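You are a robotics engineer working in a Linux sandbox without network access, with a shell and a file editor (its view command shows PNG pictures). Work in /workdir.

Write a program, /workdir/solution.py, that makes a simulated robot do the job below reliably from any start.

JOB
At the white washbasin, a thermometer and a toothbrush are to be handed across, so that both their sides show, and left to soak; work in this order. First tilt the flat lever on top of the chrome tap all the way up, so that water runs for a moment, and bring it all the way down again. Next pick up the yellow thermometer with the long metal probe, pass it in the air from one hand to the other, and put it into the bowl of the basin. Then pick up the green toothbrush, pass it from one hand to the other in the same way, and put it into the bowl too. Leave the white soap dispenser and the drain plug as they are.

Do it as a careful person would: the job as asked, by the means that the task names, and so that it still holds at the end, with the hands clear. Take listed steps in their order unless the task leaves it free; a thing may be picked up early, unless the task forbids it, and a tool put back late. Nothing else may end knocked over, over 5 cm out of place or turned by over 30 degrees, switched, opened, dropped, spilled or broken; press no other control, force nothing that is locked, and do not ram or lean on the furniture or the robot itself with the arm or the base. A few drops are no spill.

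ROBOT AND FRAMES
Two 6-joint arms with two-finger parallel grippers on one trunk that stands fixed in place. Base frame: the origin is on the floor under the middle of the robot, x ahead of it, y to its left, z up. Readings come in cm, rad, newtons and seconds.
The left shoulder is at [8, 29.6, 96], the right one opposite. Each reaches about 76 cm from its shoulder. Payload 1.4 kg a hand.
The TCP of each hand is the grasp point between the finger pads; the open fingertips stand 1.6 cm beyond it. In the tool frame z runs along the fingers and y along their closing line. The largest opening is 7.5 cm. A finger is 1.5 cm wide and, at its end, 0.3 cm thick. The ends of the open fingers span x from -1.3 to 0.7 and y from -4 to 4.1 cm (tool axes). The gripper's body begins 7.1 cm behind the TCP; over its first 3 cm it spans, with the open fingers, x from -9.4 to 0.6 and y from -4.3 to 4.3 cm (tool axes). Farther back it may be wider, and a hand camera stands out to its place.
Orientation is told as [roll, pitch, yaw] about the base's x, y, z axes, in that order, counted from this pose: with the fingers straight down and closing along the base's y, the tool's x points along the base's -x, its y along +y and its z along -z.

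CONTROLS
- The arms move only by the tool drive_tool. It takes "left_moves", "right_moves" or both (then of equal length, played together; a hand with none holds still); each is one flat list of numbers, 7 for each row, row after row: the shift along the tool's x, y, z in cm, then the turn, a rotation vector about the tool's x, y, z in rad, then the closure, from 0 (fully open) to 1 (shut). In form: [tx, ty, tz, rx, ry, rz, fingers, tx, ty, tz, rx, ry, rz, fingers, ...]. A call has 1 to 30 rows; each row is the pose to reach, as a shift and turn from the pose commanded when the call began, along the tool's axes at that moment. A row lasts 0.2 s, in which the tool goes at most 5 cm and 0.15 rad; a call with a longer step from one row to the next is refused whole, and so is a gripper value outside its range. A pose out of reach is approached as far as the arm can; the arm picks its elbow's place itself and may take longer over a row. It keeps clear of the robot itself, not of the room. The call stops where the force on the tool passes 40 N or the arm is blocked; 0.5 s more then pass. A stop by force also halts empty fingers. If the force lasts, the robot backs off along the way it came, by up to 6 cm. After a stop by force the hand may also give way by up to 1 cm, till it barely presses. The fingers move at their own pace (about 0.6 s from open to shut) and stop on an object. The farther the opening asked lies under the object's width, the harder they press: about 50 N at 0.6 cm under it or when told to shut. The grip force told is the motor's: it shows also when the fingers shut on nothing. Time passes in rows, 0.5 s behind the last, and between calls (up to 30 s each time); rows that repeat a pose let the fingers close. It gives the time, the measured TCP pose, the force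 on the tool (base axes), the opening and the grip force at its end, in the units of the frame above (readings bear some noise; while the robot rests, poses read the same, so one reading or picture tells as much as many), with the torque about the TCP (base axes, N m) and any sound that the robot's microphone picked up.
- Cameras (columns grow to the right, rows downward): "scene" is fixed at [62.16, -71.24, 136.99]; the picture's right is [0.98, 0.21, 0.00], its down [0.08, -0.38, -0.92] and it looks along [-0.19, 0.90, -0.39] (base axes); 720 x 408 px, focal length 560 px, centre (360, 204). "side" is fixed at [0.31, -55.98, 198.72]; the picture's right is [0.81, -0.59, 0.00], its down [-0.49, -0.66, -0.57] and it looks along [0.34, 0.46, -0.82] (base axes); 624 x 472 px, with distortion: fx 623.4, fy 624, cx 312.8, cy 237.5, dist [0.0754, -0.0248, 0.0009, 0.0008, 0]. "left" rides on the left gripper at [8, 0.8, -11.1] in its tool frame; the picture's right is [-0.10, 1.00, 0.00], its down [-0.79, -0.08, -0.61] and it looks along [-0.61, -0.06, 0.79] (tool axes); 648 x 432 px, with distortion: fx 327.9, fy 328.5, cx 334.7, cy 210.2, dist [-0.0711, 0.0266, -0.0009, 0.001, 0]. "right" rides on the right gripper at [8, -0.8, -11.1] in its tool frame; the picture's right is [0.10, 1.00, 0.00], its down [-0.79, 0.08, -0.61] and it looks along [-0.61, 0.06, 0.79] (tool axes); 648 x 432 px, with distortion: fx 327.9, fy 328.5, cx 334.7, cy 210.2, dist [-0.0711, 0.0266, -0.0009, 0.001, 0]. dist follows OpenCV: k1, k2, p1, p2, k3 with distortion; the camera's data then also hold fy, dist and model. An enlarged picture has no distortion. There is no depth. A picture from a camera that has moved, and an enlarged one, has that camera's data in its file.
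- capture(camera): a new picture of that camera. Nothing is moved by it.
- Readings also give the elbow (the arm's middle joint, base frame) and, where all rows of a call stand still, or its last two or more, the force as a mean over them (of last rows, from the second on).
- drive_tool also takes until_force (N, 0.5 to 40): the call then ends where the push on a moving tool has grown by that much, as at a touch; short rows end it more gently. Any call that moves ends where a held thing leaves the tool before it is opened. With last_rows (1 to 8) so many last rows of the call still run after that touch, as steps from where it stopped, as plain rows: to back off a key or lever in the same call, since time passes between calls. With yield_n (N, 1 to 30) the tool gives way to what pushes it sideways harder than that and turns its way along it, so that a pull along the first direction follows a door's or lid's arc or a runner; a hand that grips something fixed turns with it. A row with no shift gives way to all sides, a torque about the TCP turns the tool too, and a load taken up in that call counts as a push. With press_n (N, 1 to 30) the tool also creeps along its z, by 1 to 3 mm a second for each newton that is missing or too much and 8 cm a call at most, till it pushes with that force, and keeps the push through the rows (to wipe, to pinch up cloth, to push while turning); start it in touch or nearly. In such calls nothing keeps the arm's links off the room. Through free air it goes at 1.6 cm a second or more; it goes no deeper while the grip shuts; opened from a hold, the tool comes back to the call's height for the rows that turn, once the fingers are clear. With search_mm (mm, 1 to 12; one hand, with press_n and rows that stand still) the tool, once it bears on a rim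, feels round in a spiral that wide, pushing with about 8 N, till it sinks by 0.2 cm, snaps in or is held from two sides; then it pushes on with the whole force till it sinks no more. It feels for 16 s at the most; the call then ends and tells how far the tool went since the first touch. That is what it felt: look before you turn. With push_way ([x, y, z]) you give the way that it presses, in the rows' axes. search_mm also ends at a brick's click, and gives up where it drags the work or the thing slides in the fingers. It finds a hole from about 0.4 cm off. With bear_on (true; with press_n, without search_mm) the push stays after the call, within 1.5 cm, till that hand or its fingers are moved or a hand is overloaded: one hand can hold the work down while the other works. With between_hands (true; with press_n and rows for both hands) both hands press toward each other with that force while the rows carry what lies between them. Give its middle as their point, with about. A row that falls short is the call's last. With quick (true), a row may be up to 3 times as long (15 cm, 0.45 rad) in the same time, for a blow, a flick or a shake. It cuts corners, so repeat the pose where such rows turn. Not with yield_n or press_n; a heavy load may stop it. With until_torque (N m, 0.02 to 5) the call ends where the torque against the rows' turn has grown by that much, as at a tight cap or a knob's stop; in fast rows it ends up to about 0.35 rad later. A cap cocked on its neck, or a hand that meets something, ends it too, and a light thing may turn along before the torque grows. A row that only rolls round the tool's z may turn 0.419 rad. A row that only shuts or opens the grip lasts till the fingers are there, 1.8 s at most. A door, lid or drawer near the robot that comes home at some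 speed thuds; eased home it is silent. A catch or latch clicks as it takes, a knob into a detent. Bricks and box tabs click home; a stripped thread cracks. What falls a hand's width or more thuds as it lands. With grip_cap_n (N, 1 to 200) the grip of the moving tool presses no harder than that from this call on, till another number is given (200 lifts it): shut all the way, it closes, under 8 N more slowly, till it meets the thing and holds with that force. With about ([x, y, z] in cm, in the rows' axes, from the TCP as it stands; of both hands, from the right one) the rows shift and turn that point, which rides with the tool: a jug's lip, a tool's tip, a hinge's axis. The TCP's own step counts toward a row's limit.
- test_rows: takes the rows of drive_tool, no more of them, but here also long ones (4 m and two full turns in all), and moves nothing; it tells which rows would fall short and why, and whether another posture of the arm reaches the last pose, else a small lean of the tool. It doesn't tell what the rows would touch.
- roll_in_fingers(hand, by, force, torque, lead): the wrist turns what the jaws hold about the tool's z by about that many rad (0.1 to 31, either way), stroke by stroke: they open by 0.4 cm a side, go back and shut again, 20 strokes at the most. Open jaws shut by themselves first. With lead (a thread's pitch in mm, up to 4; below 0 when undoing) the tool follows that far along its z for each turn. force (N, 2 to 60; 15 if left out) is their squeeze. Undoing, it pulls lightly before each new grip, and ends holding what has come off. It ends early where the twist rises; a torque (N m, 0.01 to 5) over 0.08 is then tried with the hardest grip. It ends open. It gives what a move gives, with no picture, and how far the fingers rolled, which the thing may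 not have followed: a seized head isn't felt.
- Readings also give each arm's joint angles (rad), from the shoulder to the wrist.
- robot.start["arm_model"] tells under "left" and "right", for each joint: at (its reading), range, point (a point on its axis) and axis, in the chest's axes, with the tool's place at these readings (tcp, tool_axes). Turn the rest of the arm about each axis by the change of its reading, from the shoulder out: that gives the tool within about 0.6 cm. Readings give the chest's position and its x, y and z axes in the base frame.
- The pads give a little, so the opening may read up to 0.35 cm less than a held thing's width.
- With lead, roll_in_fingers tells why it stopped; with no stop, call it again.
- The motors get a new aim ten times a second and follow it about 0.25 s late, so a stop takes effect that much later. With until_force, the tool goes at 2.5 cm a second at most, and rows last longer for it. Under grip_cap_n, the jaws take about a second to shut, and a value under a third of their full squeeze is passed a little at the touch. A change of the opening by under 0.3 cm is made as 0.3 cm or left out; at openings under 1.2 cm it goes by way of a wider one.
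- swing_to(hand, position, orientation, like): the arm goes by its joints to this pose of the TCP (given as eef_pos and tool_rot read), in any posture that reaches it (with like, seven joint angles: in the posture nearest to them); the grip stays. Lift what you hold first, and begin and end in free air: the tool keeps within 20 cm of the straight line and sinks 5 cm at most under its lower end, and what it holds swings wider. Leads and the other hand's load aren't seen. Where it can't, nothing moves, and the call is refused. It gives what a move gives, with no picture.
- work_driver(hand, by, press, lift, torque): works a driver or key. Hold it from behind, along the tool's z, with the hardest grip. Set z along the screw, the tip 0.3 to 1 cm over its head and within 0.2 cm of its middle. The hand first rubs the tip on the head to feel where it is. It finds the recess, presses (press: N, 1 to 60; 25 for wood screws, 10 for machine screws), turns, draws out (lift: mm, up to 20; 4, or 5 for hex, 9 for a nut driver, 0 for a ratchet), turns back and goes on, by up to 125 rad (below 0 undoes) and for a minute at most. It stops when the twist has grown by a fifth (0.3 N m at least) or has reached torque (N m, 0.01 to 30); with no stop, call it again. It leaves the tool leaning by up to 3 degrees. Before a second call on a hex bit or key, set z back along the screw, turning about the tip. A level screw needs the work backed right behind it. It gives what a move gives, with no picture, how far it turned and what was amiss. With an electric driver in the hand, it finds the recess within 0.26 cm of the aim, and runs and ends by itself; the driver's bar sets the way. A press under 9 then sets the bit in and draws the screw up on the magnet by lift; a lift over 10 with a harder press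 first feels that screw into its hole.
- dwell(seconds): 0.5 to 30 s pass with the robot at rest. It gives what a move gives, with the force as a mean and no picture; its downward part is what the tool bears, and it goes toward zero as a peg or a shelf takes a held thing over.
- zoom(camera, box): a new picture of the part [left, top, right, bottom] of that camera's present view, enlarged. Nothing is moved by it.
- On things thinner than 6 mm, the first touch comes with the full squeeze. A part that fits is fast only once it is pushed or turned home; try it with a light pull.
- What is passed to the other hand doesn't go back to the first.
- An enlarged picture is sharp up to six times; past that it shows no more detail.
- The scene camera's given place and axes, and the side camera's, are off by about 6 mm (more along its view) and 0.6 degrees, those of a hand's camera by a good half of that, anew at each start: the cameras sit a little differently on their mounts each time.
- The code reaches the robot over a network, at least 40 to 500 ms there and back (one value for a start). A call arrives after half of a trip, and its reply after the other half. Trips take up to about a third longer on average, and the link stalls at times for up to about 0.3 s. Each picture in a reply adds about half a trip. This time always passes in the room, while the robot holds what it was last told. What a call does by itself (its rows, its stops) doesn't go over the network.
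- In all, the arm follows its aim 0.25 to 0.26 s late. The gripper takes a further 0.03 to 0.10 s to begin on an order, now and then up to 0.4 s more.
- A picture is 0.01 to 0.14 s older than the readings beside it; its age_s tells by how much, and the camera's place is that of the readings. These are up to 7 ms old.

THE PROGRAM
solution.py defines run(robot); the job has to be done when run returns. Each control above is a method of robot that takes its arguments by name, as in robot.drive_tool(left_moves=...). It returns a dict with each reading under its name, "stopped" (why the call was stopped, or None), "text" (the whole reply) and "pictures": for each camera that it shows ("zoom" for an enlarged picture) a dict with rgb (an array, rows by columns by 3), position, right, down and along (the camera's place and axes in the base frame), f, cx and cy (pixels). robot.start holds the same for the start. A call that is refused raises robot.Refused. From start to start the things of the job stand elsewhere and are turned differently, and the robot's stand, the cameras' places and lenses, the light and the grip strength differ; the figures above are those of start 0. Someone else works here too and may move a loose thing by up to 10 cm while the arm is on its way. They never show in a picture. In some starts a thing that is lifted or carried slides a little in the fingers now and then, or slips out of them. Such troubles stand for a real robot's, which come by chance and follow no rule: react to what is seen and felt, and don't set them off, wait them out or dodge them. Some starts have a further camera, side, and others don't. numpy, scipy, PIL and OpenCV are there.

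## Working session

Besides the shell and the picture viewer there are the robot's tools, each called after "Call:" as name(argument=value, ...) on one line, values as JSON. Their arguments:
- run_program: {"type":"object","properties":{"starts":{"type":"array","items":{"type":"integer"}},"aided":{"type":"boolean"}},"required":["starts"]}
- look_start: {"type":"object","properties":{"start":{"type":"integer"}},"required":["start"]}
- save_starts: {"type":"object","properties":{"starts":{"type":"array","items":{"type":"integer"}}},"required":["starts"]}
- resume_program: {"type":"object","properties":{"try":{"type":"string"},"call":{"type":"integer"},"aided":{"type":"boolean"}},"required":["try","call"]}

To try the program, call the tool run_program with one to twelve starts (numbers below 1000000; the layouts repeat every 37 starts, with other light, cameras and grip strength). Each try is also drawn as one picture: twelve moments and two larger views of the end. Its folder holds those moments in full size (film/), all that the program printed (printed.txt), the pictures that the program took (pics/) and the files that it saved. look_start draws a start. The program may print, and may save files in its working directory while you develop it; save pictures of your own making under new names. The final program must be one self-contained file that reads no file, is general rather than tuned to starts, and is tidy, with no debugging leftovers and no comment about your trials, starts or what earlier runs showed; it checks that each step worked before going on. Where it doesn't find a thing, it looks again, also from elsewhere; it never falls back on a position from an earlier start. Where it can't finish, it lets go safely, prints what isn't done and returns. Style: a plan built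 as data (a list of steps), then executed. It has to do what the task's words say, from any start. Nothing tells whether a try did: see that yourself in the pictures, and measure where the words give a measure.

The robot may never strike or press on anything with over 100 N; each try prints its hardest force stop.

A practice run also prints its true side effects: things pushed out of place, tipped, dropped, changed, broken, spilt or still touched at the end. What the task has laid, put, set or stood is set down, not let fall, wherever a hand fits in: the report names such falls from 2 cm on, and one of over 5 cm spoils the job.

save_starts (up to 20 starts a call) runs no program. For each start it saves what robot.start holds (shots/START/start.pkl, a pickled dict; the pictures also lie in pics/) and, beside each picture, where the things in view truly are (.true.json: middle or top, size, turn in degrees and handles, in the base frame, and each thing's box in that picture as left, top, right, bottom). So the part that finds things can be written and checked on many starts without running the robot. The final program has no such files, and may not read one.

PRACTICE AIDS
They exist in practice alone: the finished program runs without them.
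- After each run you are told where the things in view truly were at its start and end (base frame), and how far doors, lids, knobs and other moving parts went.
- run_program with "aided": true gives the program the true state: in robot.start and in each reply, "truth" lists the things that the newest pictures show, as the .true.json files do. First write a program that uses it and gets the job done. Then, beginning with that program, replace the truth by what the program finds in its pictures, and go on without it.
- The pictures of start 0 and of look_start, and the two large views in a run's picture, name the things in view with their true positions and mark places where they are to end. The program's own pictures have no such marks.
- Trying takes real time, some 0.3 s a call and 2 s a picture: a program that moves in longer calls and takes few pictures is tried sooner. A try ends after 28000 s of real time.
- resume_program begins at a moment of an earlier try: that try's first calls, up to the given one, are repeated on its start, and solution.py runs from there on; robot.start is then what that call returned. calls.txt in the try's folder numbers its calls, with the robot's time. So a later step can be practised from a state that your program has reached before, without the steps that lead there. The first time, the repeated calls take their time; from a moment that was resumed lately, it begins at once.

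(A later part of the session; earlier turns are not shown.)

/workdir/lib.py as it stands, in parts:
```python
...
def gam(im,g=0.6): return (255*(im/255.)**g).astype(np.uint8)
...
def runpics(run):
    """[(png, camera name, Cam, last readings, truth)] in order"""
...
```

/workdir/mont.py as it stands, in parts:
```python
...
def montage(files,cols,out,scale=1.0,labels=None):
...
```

```bash
cd /workdir && ls && cat src/a_geom.py src/b_world.py src/c_arm.py
```

```text
base.py
e1.py
e2.py
e3.py
gm.py
grid.py
lib.py
mont.py
pics
runs
shots
solution.py
src
start0
summ.py
t1.py
t2.py
t3.py
t4.py
t5.py
t6.py
t7.py
v
"""Run the tap for a moment, then hand the thermometer and the toothbrush across and lay them in the bowl.

Lengths are in cm. Poses are 4 x 4 matrices. The work is planned in the basin's frame: its origin is on the
floor under the tap, its x points at the wall, its y to the left and its z up. The hand cameras find that frame,
and the true pose of each hand in it, from the overflow, the plug, the rim and the tile joints.
"""
import itertools

import cv2
import numpy as np
from scipy import ndimage
from scipy.optimize import least_squares
from scipy.spatial.transform import Rotation

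X, Y, Z = np.eye(3)
DEG = np.pi / 180


# ---------------------------------------------------------------- geometry

def unit(v):
    v = np.asarray(v, float)
    return v / np.linalg.norm(v)


def rot(vector):
    return cv2.Rodrigues(np.asarray(vector, float))[0]


def rotvec(matrix):
    return Rotation.from_matrix(matrix).as_rotvec()


def pose(place=(0, 0, 0), axes=np.eye(3)):
    out = np.eye(4)
    out[:3, :3], out[:3, 3] = axes, place
    return out


def twist(six):
    """The pose that is shifted by the first three numbers and turned by the last three."""
    return pose(six[:3], rot(six[3:]))


def untwist(frame):
    return np.r_[frame[:3, 3], rotvec(frame[:3, :3])]


def inv(frame):
    return pose(-frame[:3, 3] @ frame[:3, :3], frame[:3, :3].T)


def carry(frame, points):
    return np.asarray(points, float) @ frame[:3, :3].T + frame[:3, 3]


def shifted(frame, by):
    return pose(frame[:3, 3] + by, frame[:3, :3])


def axes_from(z, x):
    """Axes with this z, and with their x as near to the given one as can be."""
    z = unit(z)
    x = unit(np.asarray(x, float) - z * (z @ np.asarray(x, float)))
    return np.c_[x, np.cross(z, x), z]


def between(a, b, share):
    turn = rotvec(a[:3, :3].T @ b[:3, :3])
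    return pose(a[:3, 3] + share * (b[:3, 3] - a[:3, 3]), a[:3, :3] @ rot(share * turn))


def apart(a, b):
    """Distance and angle between two poses."""
    return np.linalg.norm(a[:3, 3] - b[:3, 3]), np.linalg.norm(rotvec(a[:3, :3].T @ b[:3, :3]))


def box_distance(points, low, high):
    out = np.maximum(np.subtract(low, points), points - high)
    return np.linalg.norm(np.maximum(out, 0), axis=-1) + np.minimum(out.max(-1), 0)


def post_distance(points, x, y, radius, top):
    out = np.stack([np.hypot(points[..., 0] - x, points[..., 1] - y) - radius, points[..., 2] - top], -1)
    return np.linalg.norm(np.maximum(out, 0), axis=-1) + np.minimum(out.max(-1), 0)


def rod(start, end, radius, count):
    """Balls (x, y, z, radius) along a line."""
    return np.c_[np.linspace(start, end, count), np.full(count, radius)]


def carry_balls(frame, balls):
    return np.c_[carry(frame, balls[:, :3]), balls[:, 3]]


def ball_gap(a, b):
    return (np.linalg.norm(a[:, None, :3] - b[None, :, :3], axis=-1) - a[:, None, 3] - b[None, :, 3]).min()


# ---------------------------------------------------------------- the washbasin's shape, in its own frame

DECK = 85.7
WALL = 5.8
RIM_LOW, RIM_HIGH = np.array([-38.5, -30.1]), np.array([WALL, 29.4])
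BOWL_MIDDLE, BOWL_HALF, BOWL_DEPTH = np.array([-19.8, -0.3]), np.array([14.6, 24.0]), 9.6
PLUG, PLUG_RADIUS = np.array([-17.68, -1.98, 77.9]), 3.2
OVERFLOW, OVERFLOW_NORMAL, OVERFLOW_RADIUS = np.array([-7.16, -0.26, 83.16]), unit([-0.8, 0, 0.6]), 1.45
JOINT_HEIGHT, JOINT_LEFT, JOINT_RIGHT = 91.1, 29.35, -30.07
LEVER_PIVOT, LEVER_TIP, LEVER_TRAVEL = np.array([1.3, 0.0, 100.0]), np.array([-8.3, 0.0, 101.0]), 28 * DEG
SPOUT = ([-13.3, -1.7, 95.0], [0, 1.7, 97.0])
LEVER = ([-8.4, -1.3, 100.6], [0, 1.3, 101.4])
CABINET = ([-4.8, -32, 122.7], [20, 31.2, 220])
FLUSH_PLATE = ([3.8, 45, 94], [20, 72, 113])
TOWEL = ([-45, -80, 0], [20, -31, 115])
DISPENSER_ZONE = ([-5, -30, 80], [20, -13, 105.5])


def bowl_radius(points):
    """0 in the middle of the bowl, 1 on its edge."""
    return ((np.abs(points[..., :2] - BOWL_MIDDLE) / BOWL_HALF) ** 4).sum(-1) ** 0.25


def surface_height(points):
    return DECK - BOWL_DEPTH * (1 - np.minimum(bowl_radius(points), 1) ** 3.5)


def basin_distance(points):
    height = surface_height(points)
    slope = np.hypot(surface_height(points + 0.3 * X) - height, surface_height(points + 0.3 * Y) - height) / 0.3
    above = (points[..., 2] - height) / np.hypot(1, slope)
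    return np.maximum(above, box_distance(points, [*RIM_LOW, 0], [*RIM_HIGH, DECK]))


def room_distance(points, lever=True):
    """Distance to all that is fixed, but for the basin itself."""
    boxes = [SPOUT, CABINET, FLUSH_PLATE, TOWEL, DISPENSER_ZONE] + [LEVER] * lever
    return np.min([WALL - points[..., 0], post_distance(points, 0, 0, 2.35, 101.6),
                   post_distance(points, 0, 0, 2.8, DECK + 0.7), post_distance(points, *PLUG[:2], PLUG_RADIUS, PLUG[2]),
                   *(box_distance(points, *box) for box in boxes)], axis=0)


# ---------------------------------------------------------------- the arm's shape and kinematics

FINGER_TIP = 1.6
FULL_OPENING = 7.5
FINGER_PROFILE = np.array([  # along the tool's z: z, the back edge's x, thickness
    [1.6, -0.65, 0.3], [0.4, -1.8, 0.5], [-1.0, -3.2, 0.8], [-2.5, -4.7, 1.25], [-4.0, -6.4, 1.85],
    [-5.0, -8.5, 2.3], [-5.8, -9.4, 2.7], [-7.2, -9.4, 2.7]])
FINGER_EDGE = 0.65


def finger_points(opening, sign):
    points = [(x, sign * (opening / 2 + y), z) for z, back, thick in FINGER_PROFILE for y in (0, thick)
              for x in np.linspace(back, FINGER_EDGE, 2 + int(-back / 2.5))]
    return np.array(points)


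def gripper_balls(opening, side):
    """The hand in its tool frame; the camera sits off the middle, towards the hand's own side."""
    fingers = np.r_[finger_points(opening, 1), finger_points(opening, -1)]
    plate = [(x, y, -8.1, 1.0) for x in np.linspace(-8.4, -0.4, 4) for y in np.linspace(-3.3, 3.3, 4)]
    return np.r_[np.c_[fingers, np.zeros(len(fingers))], plate, rod([-4.4, 0, -11], [-4.4, 0, -18], 3.0, 4),
                 rod([0, 0, -12], [7, 0.8 * side, -12], 0.8, 4), [[8.6, 0.8 * side, -12.1, 1.9]]]


class Chain:
    """The six joints of one arm, in the base frame."""
    USED = [0, 1, 3, 4, 5, 6]

    def __init__(self, model, chest):
        self.home = np.array(model["at"])[self.USED]
        self.low, self.high = np.array(model["range"])[self.USED].T
        self.points = carry(chest, np.array(model["point"])[self.USED])
        self.axes = np.array([chest[:3, :3] @ unit(model["axis"][i]) for i in self.USED])
        self.tool = chest @ pose(model["tcp"], axes_from(model["tool_axes"][2], model["tool_axes"][0]))
        shoulder, elbow, wrist = self.points[1:4]
        outward = unit(np.cross(wrist - elbow, self.axes[2]))
        outward *= np.sign(outward @ (elbow - shoulder))
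        hub = carry(self.tool, [-4.4, 0, -16.6])
        self.link_balls = [(1, rod(shoulder, elbow, 4.0, 5)), (2, rod(elbow + 5 * outward, wrist, 4.3, 7)),
                           (3, rod(hub + 6.0 * unit(self.points[4] - hub), hub + 6.6 * unit(self.points[4] - hub), 4.2, 2))]

    def links(self, q):
        frames, frame = [], np.eye(4)
        for point, axis, angle in zip(self.points, self.axes, q - self.home):
            turn = rot(axis * angle)
            frame = frame @ pose(point - turn @ point, turn)
            frames.append(frame)
        return frames

    def forward(self, q):
        return self.links(q)[-1] @ self.tool

    def jacobian(self, q):
        """The tool's pose, and its shift and turn (base axes) for each joint's radian."""
        frames = np.array(self.links(q))
        tool = frames[-1] @ self.tool
        axes = np.einsum("nij,nj->ni", frames[:, :3, :3], self.axes)
        points = np.einsum("nij,nj->ni", frames[:, :3, :3], self.points) + frames[:, :3, 3]
        return tool, np.r_[np.cross(axes, tool[:3, 3] - points).T, axes.T]

    def inverse(self, goal, seed, margin=0.05):
        """Joint angles near the seed that reach the goal, or None."""
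        q, weight = np.array(seed, float), np.array([1, 1, 1, 20, 20, 20])
        for _ in range(40):
            tool, jacobian = self.jacobian(q)
            miss = weight * np.r_[goal[:3, 3] - tool[:3, 3], cv2.Rodrigues(goal[:3, :3] @ tool[:3, :3].T)[0].ravel()]
            if np.linalg.norm(miss) < 0.01:
                return q
            jacobian = weight[:, None] * jacobian
            step = np.linalg.solve(jacobian.T @ jacobian + 0.5 * np.eye(6), jacobian.T @ miss)
            new = np.clip(q + step * min(1, 0.5 / np.abs(step).max()), self.low + margin, self.high - margin)
            if np.abs(new - q).max() < 1e-4:
                break
            q = new
        return None

    def balls(self, q):
        frames = self.links(q)
        return np.concatenate([carry_balls(frames[i], balls) for i, balls in self.link_balls])
```

```bash
cd /workdir && cat lib.py base.py e3.py mont.py gm.py grid.py && ls runs/005_start1 runs/005_start1/pics
```

```text
import json,pickle,numpy as np,cv2
from scipy.spatial.transform import Rotation as Rot
R0=np.diag([-1.,1,-1])
def rpy2R(r): return Rot.from_euler('xyz',r).as_matrix()@R0
def R2rpy(R): return Rot.from_matrix(R@R0).as_euler('xyz')
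def rv(v): return Rot.from_rotvec(v).as_matrix()
def unit(v): v=np.asarray(v,float); return v/np.linalg.norm(v)
class Cam:
    def __init__(s,p):
        s.p=np.array(p['position'],float); R=np.array([p['right'],p['down'],p['along']],float).T
        U,_,V=np.linalg.svd(R); s.R=U@V
        s.K=np.array([[p['f'],0,p['cx']],[0,p.get('fy',p['f']),p['cy']],[0,0,1.]]); s.d=np.array(p.get('dist',np.zeros(5)),float); s.rgb=p.get('rgb')
    def proj(s,P):
        X=(np.atleast_2d(P)-s.p)@s.R
        x=X[:,:2]/np.maximum(X[:,2:],1e-3); r2=np.minimum((x**2).sum(1),2.0); k1,k2,p1,p2,k3=s.d
        f=1+k1*r2+k2*r2**2+k3*r2**3
        xd=np.c_[x[:,0]*f+2*p1*x[:,0]*x[:,1]+p2*(r2+2*x[:,0]**2),x[:,1]*f+p1*(r2+2*x[:,1]**2)+2*p2*x[:,0]*x[:,1]]
        return xd*[s.K[0,0],s.K[1,1]]+s.K[:2,2]
    def ray(s,uv):
        x=cv2.undistortPoints(np.asarray(uv,float).reshape(-1,1,2),s.K,s.d).reshape(-1,2)
        d=np.c_[x,np.ones(len(x))]@s.R.T
        return d/np.linalg.norm(d,axis=1)[:,None]
    def onz(s,uv,z):
        d=s.ray(uv); return s.p+d*((z-s.p[2])/d[:,2])[:,None]
def loadpic(png):
    p=json.load(open(png[:-4]+'.json')); p['rgb']=cv2.imread(png)[:,:,::-1].copy(); return Cam(p)
def truth(s):
    T={}
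    for c in ['scene','left','right','side']:
        for t in json.load(open(f'/workdir/shots/{s%37}/pics/000_{c}.true.json'))['things']: T[t['name']]=t
    return T
class Frame:
    def __init__(s,o,yaw): s.o=np.array([o[0],o[1],0.]); s.R=rv([0,0,yaw]); s.yaw=yaw
    def w(s,p): return np.asarray(p,float)@s.R.T+s.o
    def l(s,p): return (np.asarray(p,float)-s.o)@s.R
def tapframe(s):
    T=truth(s); return Frame(T['basin tap collar']['centre'],np.radians(T['washbasin']['yaw']))
class Arm:
    def __init__(s,m,chest=(0,0,96)):
        s.ix=[0,1,3,4,5,6]; s.at=np.array(m['at'])[s.ix]; s.rng=np.array(m['range'])[s.ix]
        s.pt=np.array(m['point'])[s.ix]+chest; s.ax=np.array([unit(m['axis'][i]) for i in s.ix]); s.tcp=np.array(m['tcp'])+chest
        U,_,V=np.linalg.svd(np.array(m['tool_axes']).T); s.R=U@V
    def fk(s,q,full=False):
        R=np.eye(3); t=np.zeros(3); P=[];A=[];F=[]
        for i in range(6):
            P.append(R@s.pt[i]+t); A.append(R@s.ax[i])
            r=cv2.Rodrigues(s.ax[i]*(q[i]-s.at[i]))[0]; t=t+R@(s.pt[i]-r@s.pt[i]); R=R@r; F.append((R,t))
        if full: return R@s.tcp+t,R@s.R,np.array(P),np.array(A),F
        return R@s.tcp+t,R@s.R
    def ik(s,p,R,q=None,it=60):
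        q=s.at.copy() if q is None else np.array(q,float)
        for _ in range(it):
            c,Rc,P,A,_F=s.fk(q,True); e=np.r_[p-c,20*cv2.Rodrigues(R@Rc.T)[0].ravel()]
            if np.linalg.norm(e)<0.01: break
            J=np.r_[np.cross(A,c-P).T,20*A.T]; dq=np.linalg.solve(J.T@J+1.0*np.eye(6),J.T@e); dq*=min(1,0.4/np.abs(dq).max())
            q=np.clip(q+dq,s.rng[:,0],s.rng[:,1])
        return q,np.linalg.norm(e)
def arms(s=0):
    d=pickle.load(open(f'/workdir/shots/{s}/start.pkl','rb'))
    return {h:Arm(d['arm_model'][h],d['chest position']) for h in('left','right')}
def tool(z,x):
    z=unit(z); x=unit(np.asarray(x,float)-z*(z@np.asarray(x,float))); return np.c_[x,np.cross(z,x),z]
def line(im,cam,P,col=(0,255,0),sc=1,n=12):
    P=np.array(P,float)
    for a,b in zip(P[:-1],P[1:]):
        Q=a+(b-a)*np.linspace(0,1,n)[:,None]; ok=((Q-cam.p)@cam.R[:,2])>1
        uv=((cam.proj(Q)+0.5)*sc-0.5)[ok]
        if len(uv)>1: cv2.polylines(im,[np.round(np.clip(uv,-5000,5000)*8).astype(np.int32)],False,col,1,cv2.LINE_AA,3)
def gam(im,g=0.6): return (255*(im/255.)**g).astype(np.uint8)
def triang(rays):
    A=np.zeros((3,3)); b=np.zeros(3)
    for p,d in rays: M=np.eye(3)-np.outer(d,d); A+=M; b+=M@p
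    x=np.linalg.solve(A,b); return x,[round(float(np.linalg.norm(np.cross(x-p,d))),2) for p,d in rays]
import glob,os
def runpics(run):
    """[(png, camera name, Cam, last readings, truth)] in order"""
    L=pickle.load(open(run+'/log.pkl','rb')); fs=sorted(f for f in glob.glob(run+'/pics/*.png') if not os.path.basename(f).startswith('000')); out=[]; last=None; k=0
    for e in L:
        r=e[1]
        if 'left_eef_pos' in r: last=r
        if e[0]!='start' and r.get('pictures'):
            out.append((fs[k],list(r['pictures'])[0],loadpic(fs[k]),last,r.get('truth'))); k+=1
    return out
import numpy as np, cv2, pickle, time
from scipy.spatial.transform import Rotation as Rot
np.set_printoptions(precision=2,suppress=True,linewidth=200)
R0=np.diag([-1.,1,-1])
def rpy2R(r): return Rot.from_euler('xyz',r).as_matrix()@R0
def R2rpy(R): return Rot.from_matrix(R@R0).as_euler('xyz')
def rv(v): return Rot.from_rotvec(v).as_matrix()
def unit(v): v=np.asarray(v,float); return v/np.linalg.norm(v)
def tool(z,x):
    z=unit(z); x=unit(np.asarray(x,float)-z*(z@np.asarray(x,float))); return np.c_[x,np.cross(z,x),z]
class Frame:
    def __init__(s,o,yaw): s.o=np.array([o[0],o[1],0.]); s.R=rv([0,0,yaw]); s.yaw=yaw
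    def w(s,p): return np.asarray(p,float)@s.R.T+s.o
    def l(s,p): return (np.asarray(p,float)-s.o)@s.R
class Arm:
    def __init__(s,m,chest=(0,0,96)):
        s.ix=[0,1,3,4,5,6]; s.at=np.array(m['at'])[s.ix]; s.rng=np.array(m['range'])[s.ix]
        s.pt=np.array(m['point'])[s.ix]+chest; s.ax=np.array([unit(m['axis'][i]) for i in s.ix]); s.tcp=np.array(m['tcp'])+chest
        U,_,V=np.linalg.svd(np.array(m['tool_axes']).T); s.R=U@V
    def fk(s,q,full=False):
        R=np.eye(3); t=np.zeros(3); P=[];A=[];F=[]
        for i in range(6):
            P.append(R@s.pt[i]+t); A.append(R@s.ax[i])
            r=cv2.Rodrigues(s.ax[i]*(q[i]-s.at[i]))[0]; t=t+R@(s.pt[i]-r@s.pt[i]); R=R@r; F.append((R,t))
        if full: return R@s.tcp+t,R@s.R,np.array(P),np.array(A),F
        return R@s.tcp+t,R@s.R
    def ik(s,p,R,q=None,it=60):
        q=s.at.copy() if q is None else np.array(q,float)
        for _ in range(it):
            c,Rc,P,A,_F=s.fk(q,True); e=np.r_[p-c,20*cv2.Rodrigues(R@Rc.T)[0].ravel()]
            if np.linalg.norm(e)<0.01: break
            J=np.r_[np.cross(A,c-P).T,20*A.T]; dq=np.linalg.solve(J.T@J+1.0*np.eye(6),J.T@e); dq*=min(1,0.4/np.abs(dq).max())
            q=np.clip(q+dq,s.rng[:,0],s.rng[:,1])
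        return q,np.linalg.norm(e)
class Bot:
    def __init__(s,robot):
        s.r=robot; s.last=robot.start; s.log=[]
        s.cmd={h:s.pose(h) for h in('left','right')}; s.grip={'left':0.,'right':0.}
        s.A={h:Arm(robot.start['arm_model'][h],robot.start['chest position']) for h in s.cmd}; s.T={}; s.note(robot.start,'start')
        s.F=Frame(s.T['basin tap collar']['centre'],np.radians(45)) if s.T else None
    def note(s,r,tag):
        tr=r.get('truth')
        if tr:
            for t in (tr['things'] if isinstance(tr,dict) and 'things' in tr else tr): s.T[t['name']]=t
        s.log.append((tag,{k:(v if k!='pictures' else {c:{a:b for a,b in p.items() if a!='rgb'} for c,p in v.items()}) for k,v in r.items()},{h:s.cmd[h] for h in s.cmd}))
        pickle.dump(s.log,open('log.pkl','wb'))
        if 'left_eef_pos' in r: s.last=r
        return r
    def pose(s,h): return np.array(s.last[h+'_eef_pos']),rpy2R(s.last[h+'_tool_rot'])
    def rows(s,h,p,R,g,n):
        p0,Ra=s.cmd[h]; d=Ra.T@(p-p0); w=Rot.from_matrix(Ra.T@R).as_rotvec()
        return [float(x) for k in range(1,n+1) for x in (*(d*k/n),*(w*k/n),g)]
    def q(s,h): return np.array(s.last[h+'_joint angles'])[s.A[h].ix]
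    def move(s,h,p,R,g=None,step=3.,local=True,tag='move',joint=False,hold=0,**kw):
        p=np.array(p,float)
        if local: p=s.F.w(p); R=s.F.R@R
        if g is not None: s.grip[h]=g
        a=s.A[h]; p0,Ra=s.cmd[h]; q0,_=a.ik(p0,Ra,s.q(h)); q1,e=a.ik(p,R,q0,150)
        if e>0.1: print('UNREACHABLE',tag,s.F.l(p),e,q1); p,R=a.fk(np.clip(q1,a.rng[:,0]+.03,a.rng[:,1]-.03)); q1,e=a.ik(p,R,q1); joint=True
        n=int(np.ceil(max(np.linalg.norm(p-p0)/step,Rot.from_matrix(Ra.T@R).magnitude()/0.12,1)))
        if joint:
            while True:
                W=[a.fk(q0+(q1-q0)*k/n) for k in range(n+1)]
                if all(np.linalg.norm(u[0]-v[0])<step*1.2 and Rot.from_matrix(u[1].T@v[1]).magnitude()<.14 for u,v in zip(W,W[1:])): break
                n+=1
            W=W[1:]
        else:
            w=Rot.from_matrix(Ra.T@R).as_rotvec(); W=[(p0+(p-p0)*k/n,Ra@rv(w*k/n)) for k in range(1,n+1)]
        W+=[W[-1]]*hold
        while W:
            part,W=W[:20+hold],W[20+hold:]; p0,Ra=s.cmd[h]
            rows=[float(x) for pp,RR in part for x in (*(Ra.T@(pp-p0)),*Rot.from_matrix(Ra.T@RR).as_rotvec(),s.grip[h])]
            r=s.r.drive_tool(**{h+'_moves':rows},**kw); s.cmd[h]=part[-1]; s.note(r,tag)
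            bad=r['stopped'] or 'out of reach' in r['text']
            if bad: break
        m,Rm=s.pose(h)
        print(tag,h,'t',r['time'],'at',s.F.l(m),'err',(m-p)@s.F.R,np.degrees(Rot.from_matrix(Rm@R.T).as_rotvec())@s.F.R,'F',np.array(r[h+'_contact_force'])@s.F.R,'w',r[h+'_grip_width'],'q',s.q(h))
        extra=[l for l in r['text'].split('\n') if not l.startswith(('left_','right_','chest','time:','truth')) and 'joints allow' not in l]
        if extra: print('    ',[e[:200] for e in extra])
        if bad: s.cmd[h]=(m,Rm)
        return r
    def cap(s,c): return s.note(s.r.capture(camera=c),'cap')
    def zoom(s,c,P,half):
        r=s.cap(c); p=r['pictures'][c]; X=np.array([p['right'],p['down'],p['along']])@(np.asarray(P)-p['position'])
        u,v=p['cx']+p['f']*X[0]/X[2],p['cy']+p['f']*X[1]/X[2]; H,W=p['rgb'].shape[:2]; hx=half*p['f']/X[2]; hy=hx*H/W
        try: return s.note(s.r.zoom(camera=c,box=[int(max(0,u-hx)),int(max(0,v-hy)),int(min(W,u+hx)),int(min(H,v+hy))]),'zoom')
        except Exception as e: print('zoom',e)
def run(robot):
    b=Bot(robot); F=b.F; D=np.pi/180
    sn=lambda a:np.sin(a*D); cs=lambda a:np.cos(a*D)
    def lean(th,ph,a=(0,1,0)):
        a=unit(a); return rv(-a*ph*D)@tool([0,0,-1],a)@rv([0,-th*D,0])
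    b.move('right',[40,-30,97],tool([0,0,-1],[-1,0,0]),local=False)
    b.move('right',[46,-24,107],tool([sn(40)*.707,sn(40)*.707,-cs(40)],[-1,-1,0]),local=False,joint=True); b.cap('right')
    b.move('right',[-24,8,106],tool([sn(35),0,-cs(35)],[-1,0,0]),joint=True); b.cap('right')
    b.move('right',[-16,0,104],tool([sn(75),0,-cs(75)],[0,-1,0]),joint=True); b.cap('right')
    b.move('right',[-12.5,0,102.5],tool([sn(75),0,-cs(75)],[0,-1,0]),g=.68,hold=2); b.cap('right')
    b.move('right',[-12.5,0,106],tool([sn(75),0,-cs(75)],[0,-1,0])); b.cap('right')
    b.move('right',[-24,0,104],tool([sn(75),0,-cs(75)],[0,-1,0]),g=0)
    b.move('right',[-26,-6,104],tool([sn(35),.3,-cs(35)],[-1,0,0]),joint=True); b.cap('right')
    b.move('left',[-8,36,95],lean(15,5),joint=True); b.cap('left')
    b.move('left',[-4,22,98],lean(30,10),joint=True); b.cap('left')
    b.move('left',[-1,20,93],lean(32,15),g=.45,hold=2); b.cap('left')
    b.move('left',[-1,12,93],lean(35,15)); b.cap('left')
    b.move('left',[-4,14,92],lean(35,0)); b.cap('left')
    b.move('left',[-12,18,98],lean(30,0))
    # hand-over poses: the thing's axis a points at the robot, closing lines upright
    a=unit([-.707,.707,0]); n=np.array([.707,.707,0]); c=np.array([-23,4,97])
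    b.move('right',c-10*n,tool(n*cs(20)-a*sn(20),a),joint=True,g=0)
    b.move('left',c,tool(-n*cs(35)-a*sn(35),a),joint=True); b.cap('left'); b.cap('right')
    b.move('left',[-14,22,99],lean(35,0),joint=True)
    b.move('right',[-24,2,94],tool([sn(15),0,-cs(15)],[-1,.3,0]),joint=True); b.cap('right')
    b.move('right',[-22,6,86],lean(15,5,(-.2,1,0)),joint=True); b.cap('right')
import sys,cv2,numpy as np
def montage(files,cols,out,scale=1.0,labels=None):
    ims=[]
    for i,f in enumerate(files):
        im=cv2.imread(f) if isinstance(f,str) else f.copy()
        im=cv2.resize(im,None,fx=scale,fy=scale,interpolation=cv2.INTER_AREA if scale<1 else cv2.INTER_CUBIC)
        lab=labels[i] if labels else (f[-30:] if isinstance(f,str) else str(i))
        cv2.putText(im,lab,(3,12),0,0.4,(0,255,255),1)
        ims.append(im)
    h=max(i.shape[0] for i in ims); w=max(i.shape[1] for i in ims)
    rows=(len(ims)+cols-1)//cols
    M=np.zeros((rows*h,cols*w,3),np.uint8)
    for k,i in enumerate(ims): M[(k//cols)*h:(k//cols)*h+i.shape[0],(k%cols)*w:(k%cols)*w+i.shape[1]]=i
    cv2.imwrite(out,M)
if __name__=='__main__':
    montage(sys.argv[4:],int(sys.argv[2]),sys.argv[1],float(sys.argv[3]))
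import sys,cv2
from lib import gam
from mont import montage
montage([gam(cv2.imread(f),0.7) for f in sys.argv[4:]],int(sys.argv[2]),sys.argv[1],float(sys.argv[3]),labels=[f.split('/')[-1] for f in sys.argv[4:]])
import sys,cv2,numpy as np
from lib import gam
def crop(f,box=None,sc=2,step=20,g=0.8):
    im=cv2.imread(f); H,W=im.shape[:2]; x0,y0,x1,y1=box or (0,0,W,H)
    c=cv2.resize(gam(im[y0:y1,x0:x1],g),None,fx=sc,fy=sc,interpolation=cv2.INTER_CUBIC)
    for x in range((x0//step+1)*step,x1,step):
        X=int((x-x0+.5)*sc); cv2.line(c,(X,0),(X,6),(0,0,255)); cv2.putText(c,str(x),(X-10,18),0,.35,(0,255,255))
        for y in range((y0//step+1)*step,y1,step): cv2.circle(c,(X,int((y-y0+.5)*sc)),1,(0,0,255),-1)
    for y in range((y0//step+1)*step,y1,step):
        Y=int((y-y0+.5)*sc); cv2.putText(c,str(y),(0,Y+4),0,.35,(0,255,255))
    return c
runs/005_start1:
calls.txt
film
film.png
log.pkl
pics
printed.txt
solution.py

runs/005_start1/pics:
000_left.json
000_left.png
000_right.json
000_right.png
000_scene.json
000_scene.png
000_side.json
000_side.png
003_right.json
003_right.png
006_right.json
006_right.png
008_right.json
008_right.png
011_right.json
011_right.png
013_right.json
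013_right.png
017_right.json
017_right.png
019_left.json
019_left.png
021_left.json
021_left.png
024_left.json
024_left.png
026_left.json
026_left.png
028_left.json
028_left.png
034_left.json
034_left.png
035_right.json
035_right.png
039_right.json
039_right.png
041_right.json
041_right.png
```

```bash
cd /workdir && python3 gm.py v/a.png 3 0.8 runs/005_start1/pics/0{03,06,08,11,13,17}_right.png runs/005_start1/pics/0{19,21,24,26,28}_left.png runs/005_start1/pics/034_left.png && python3 gm.py v/b.png 3 0.8 runs/005_start{1,5,12}/pics/0{35,39,41}_right.png 2>&1; ls runs/005_start5/pics runs/005_start12/pics | head -80 | tr '\n' ' '
```

```text
[ WARN:0@0.362] global loadsave.cpp:275 findDecoder imread_('runs/005_start5/pics/035_right.png'): can't open/read file: check file path/integrity
Traceback (most recent call last):
  File "/workdir/gm.py", line 4, in <module>
    montage([gam(cv2.imread(f),0.7) for f in sys.argv[4:]],int(sys.argv[2]),sys.argv[1],float(sys.argv[3]),labels=[f.split('/')[-1] for f in sys.argv[4:]])
             ~~~^^^^^^^^^^^^^^^^^^^
  File "/workdir/lib.py", line 69, in gam
    def gam(im,g=0.6): return (255*(im/255.)**g).astype(np.uint8)
                                    ~~^~~~~
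TypeError: unsupported operand type(s) for /: 'NoneType' and 'float'
runs/005_start12/pics: 000_left.json 000_left.png 000_right.json 000_right.png 000_scene.json 000_scene.png 000_side.json 000_side.png 003_right.json 003_right.png 006_right.json 006_right.png 008_right.json 008_right.png 011_right.json 011_right.png 013_right.json 013_right.png 017_right.json 017_right.png 019_left.json 019_left.png 022_left.json 022_left.png 024_left.json 024_left.png 026_left.json 026_left.png 029_left.json 029_left.png 034_left.json 034_left.png 035_right.json 035_right.png 039_right.json 039_right.png 042_right.json 042_right.png  runs/005_start5/pics: 000_left.json 000_left.png 000_right.json 000_right.png 000_scene.json 000_scene.png 000_side.json 000_side.png 003_right.json 003_right.png 006_right.json 006_right.png 008_right.json 008_right.png 011_right.json 011_right.png 013_right.json 013_right.png 017_right.json 017_right.png 019_left.json 019_left.png 021_left.json 021_left.png 024_left.json 024_left.png 026_left.json 026_left.png 028_left.json 028_left.png 033_left.json 033_left.png 034_right.json 034_right.png 038_right.json 038_right.png 041_right.json 041_right.png 
```

View /workdir/v/a.png

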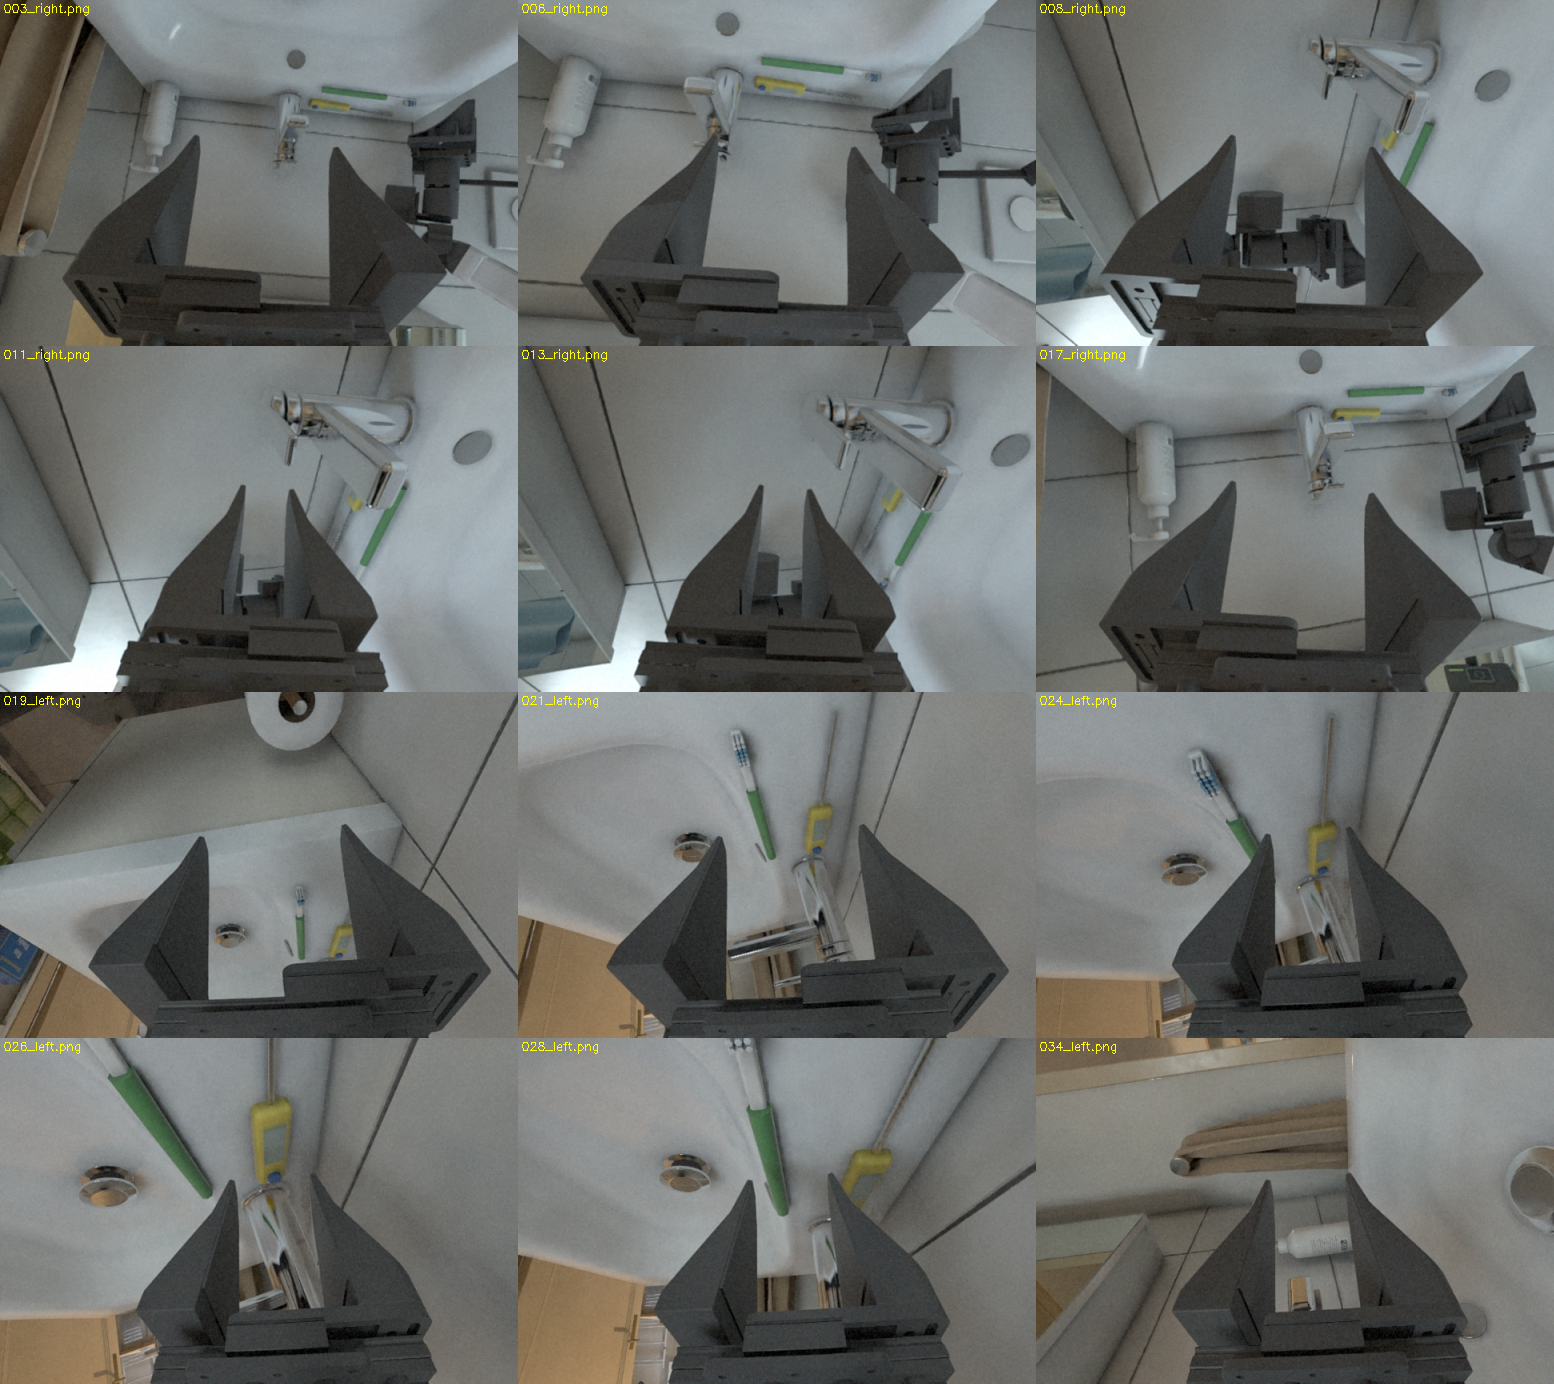

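```bash
cd /workdir && cat > t8.py <<'E'
from lib import *
from mont import montage
ims=[];lab=[]
for s in (5,12,18,23,30):
    P=runpics(f'runs/005_start{s}')
    for k in (0,7,12,13): ims.append(gam(cv2.imread(P[k][0]),.75)); lab.append(f'{s}:{k}')
montage(ims,4,'v/a.png',0.7,lab)
E
python3 t8.py
```

```text
(no output)
```

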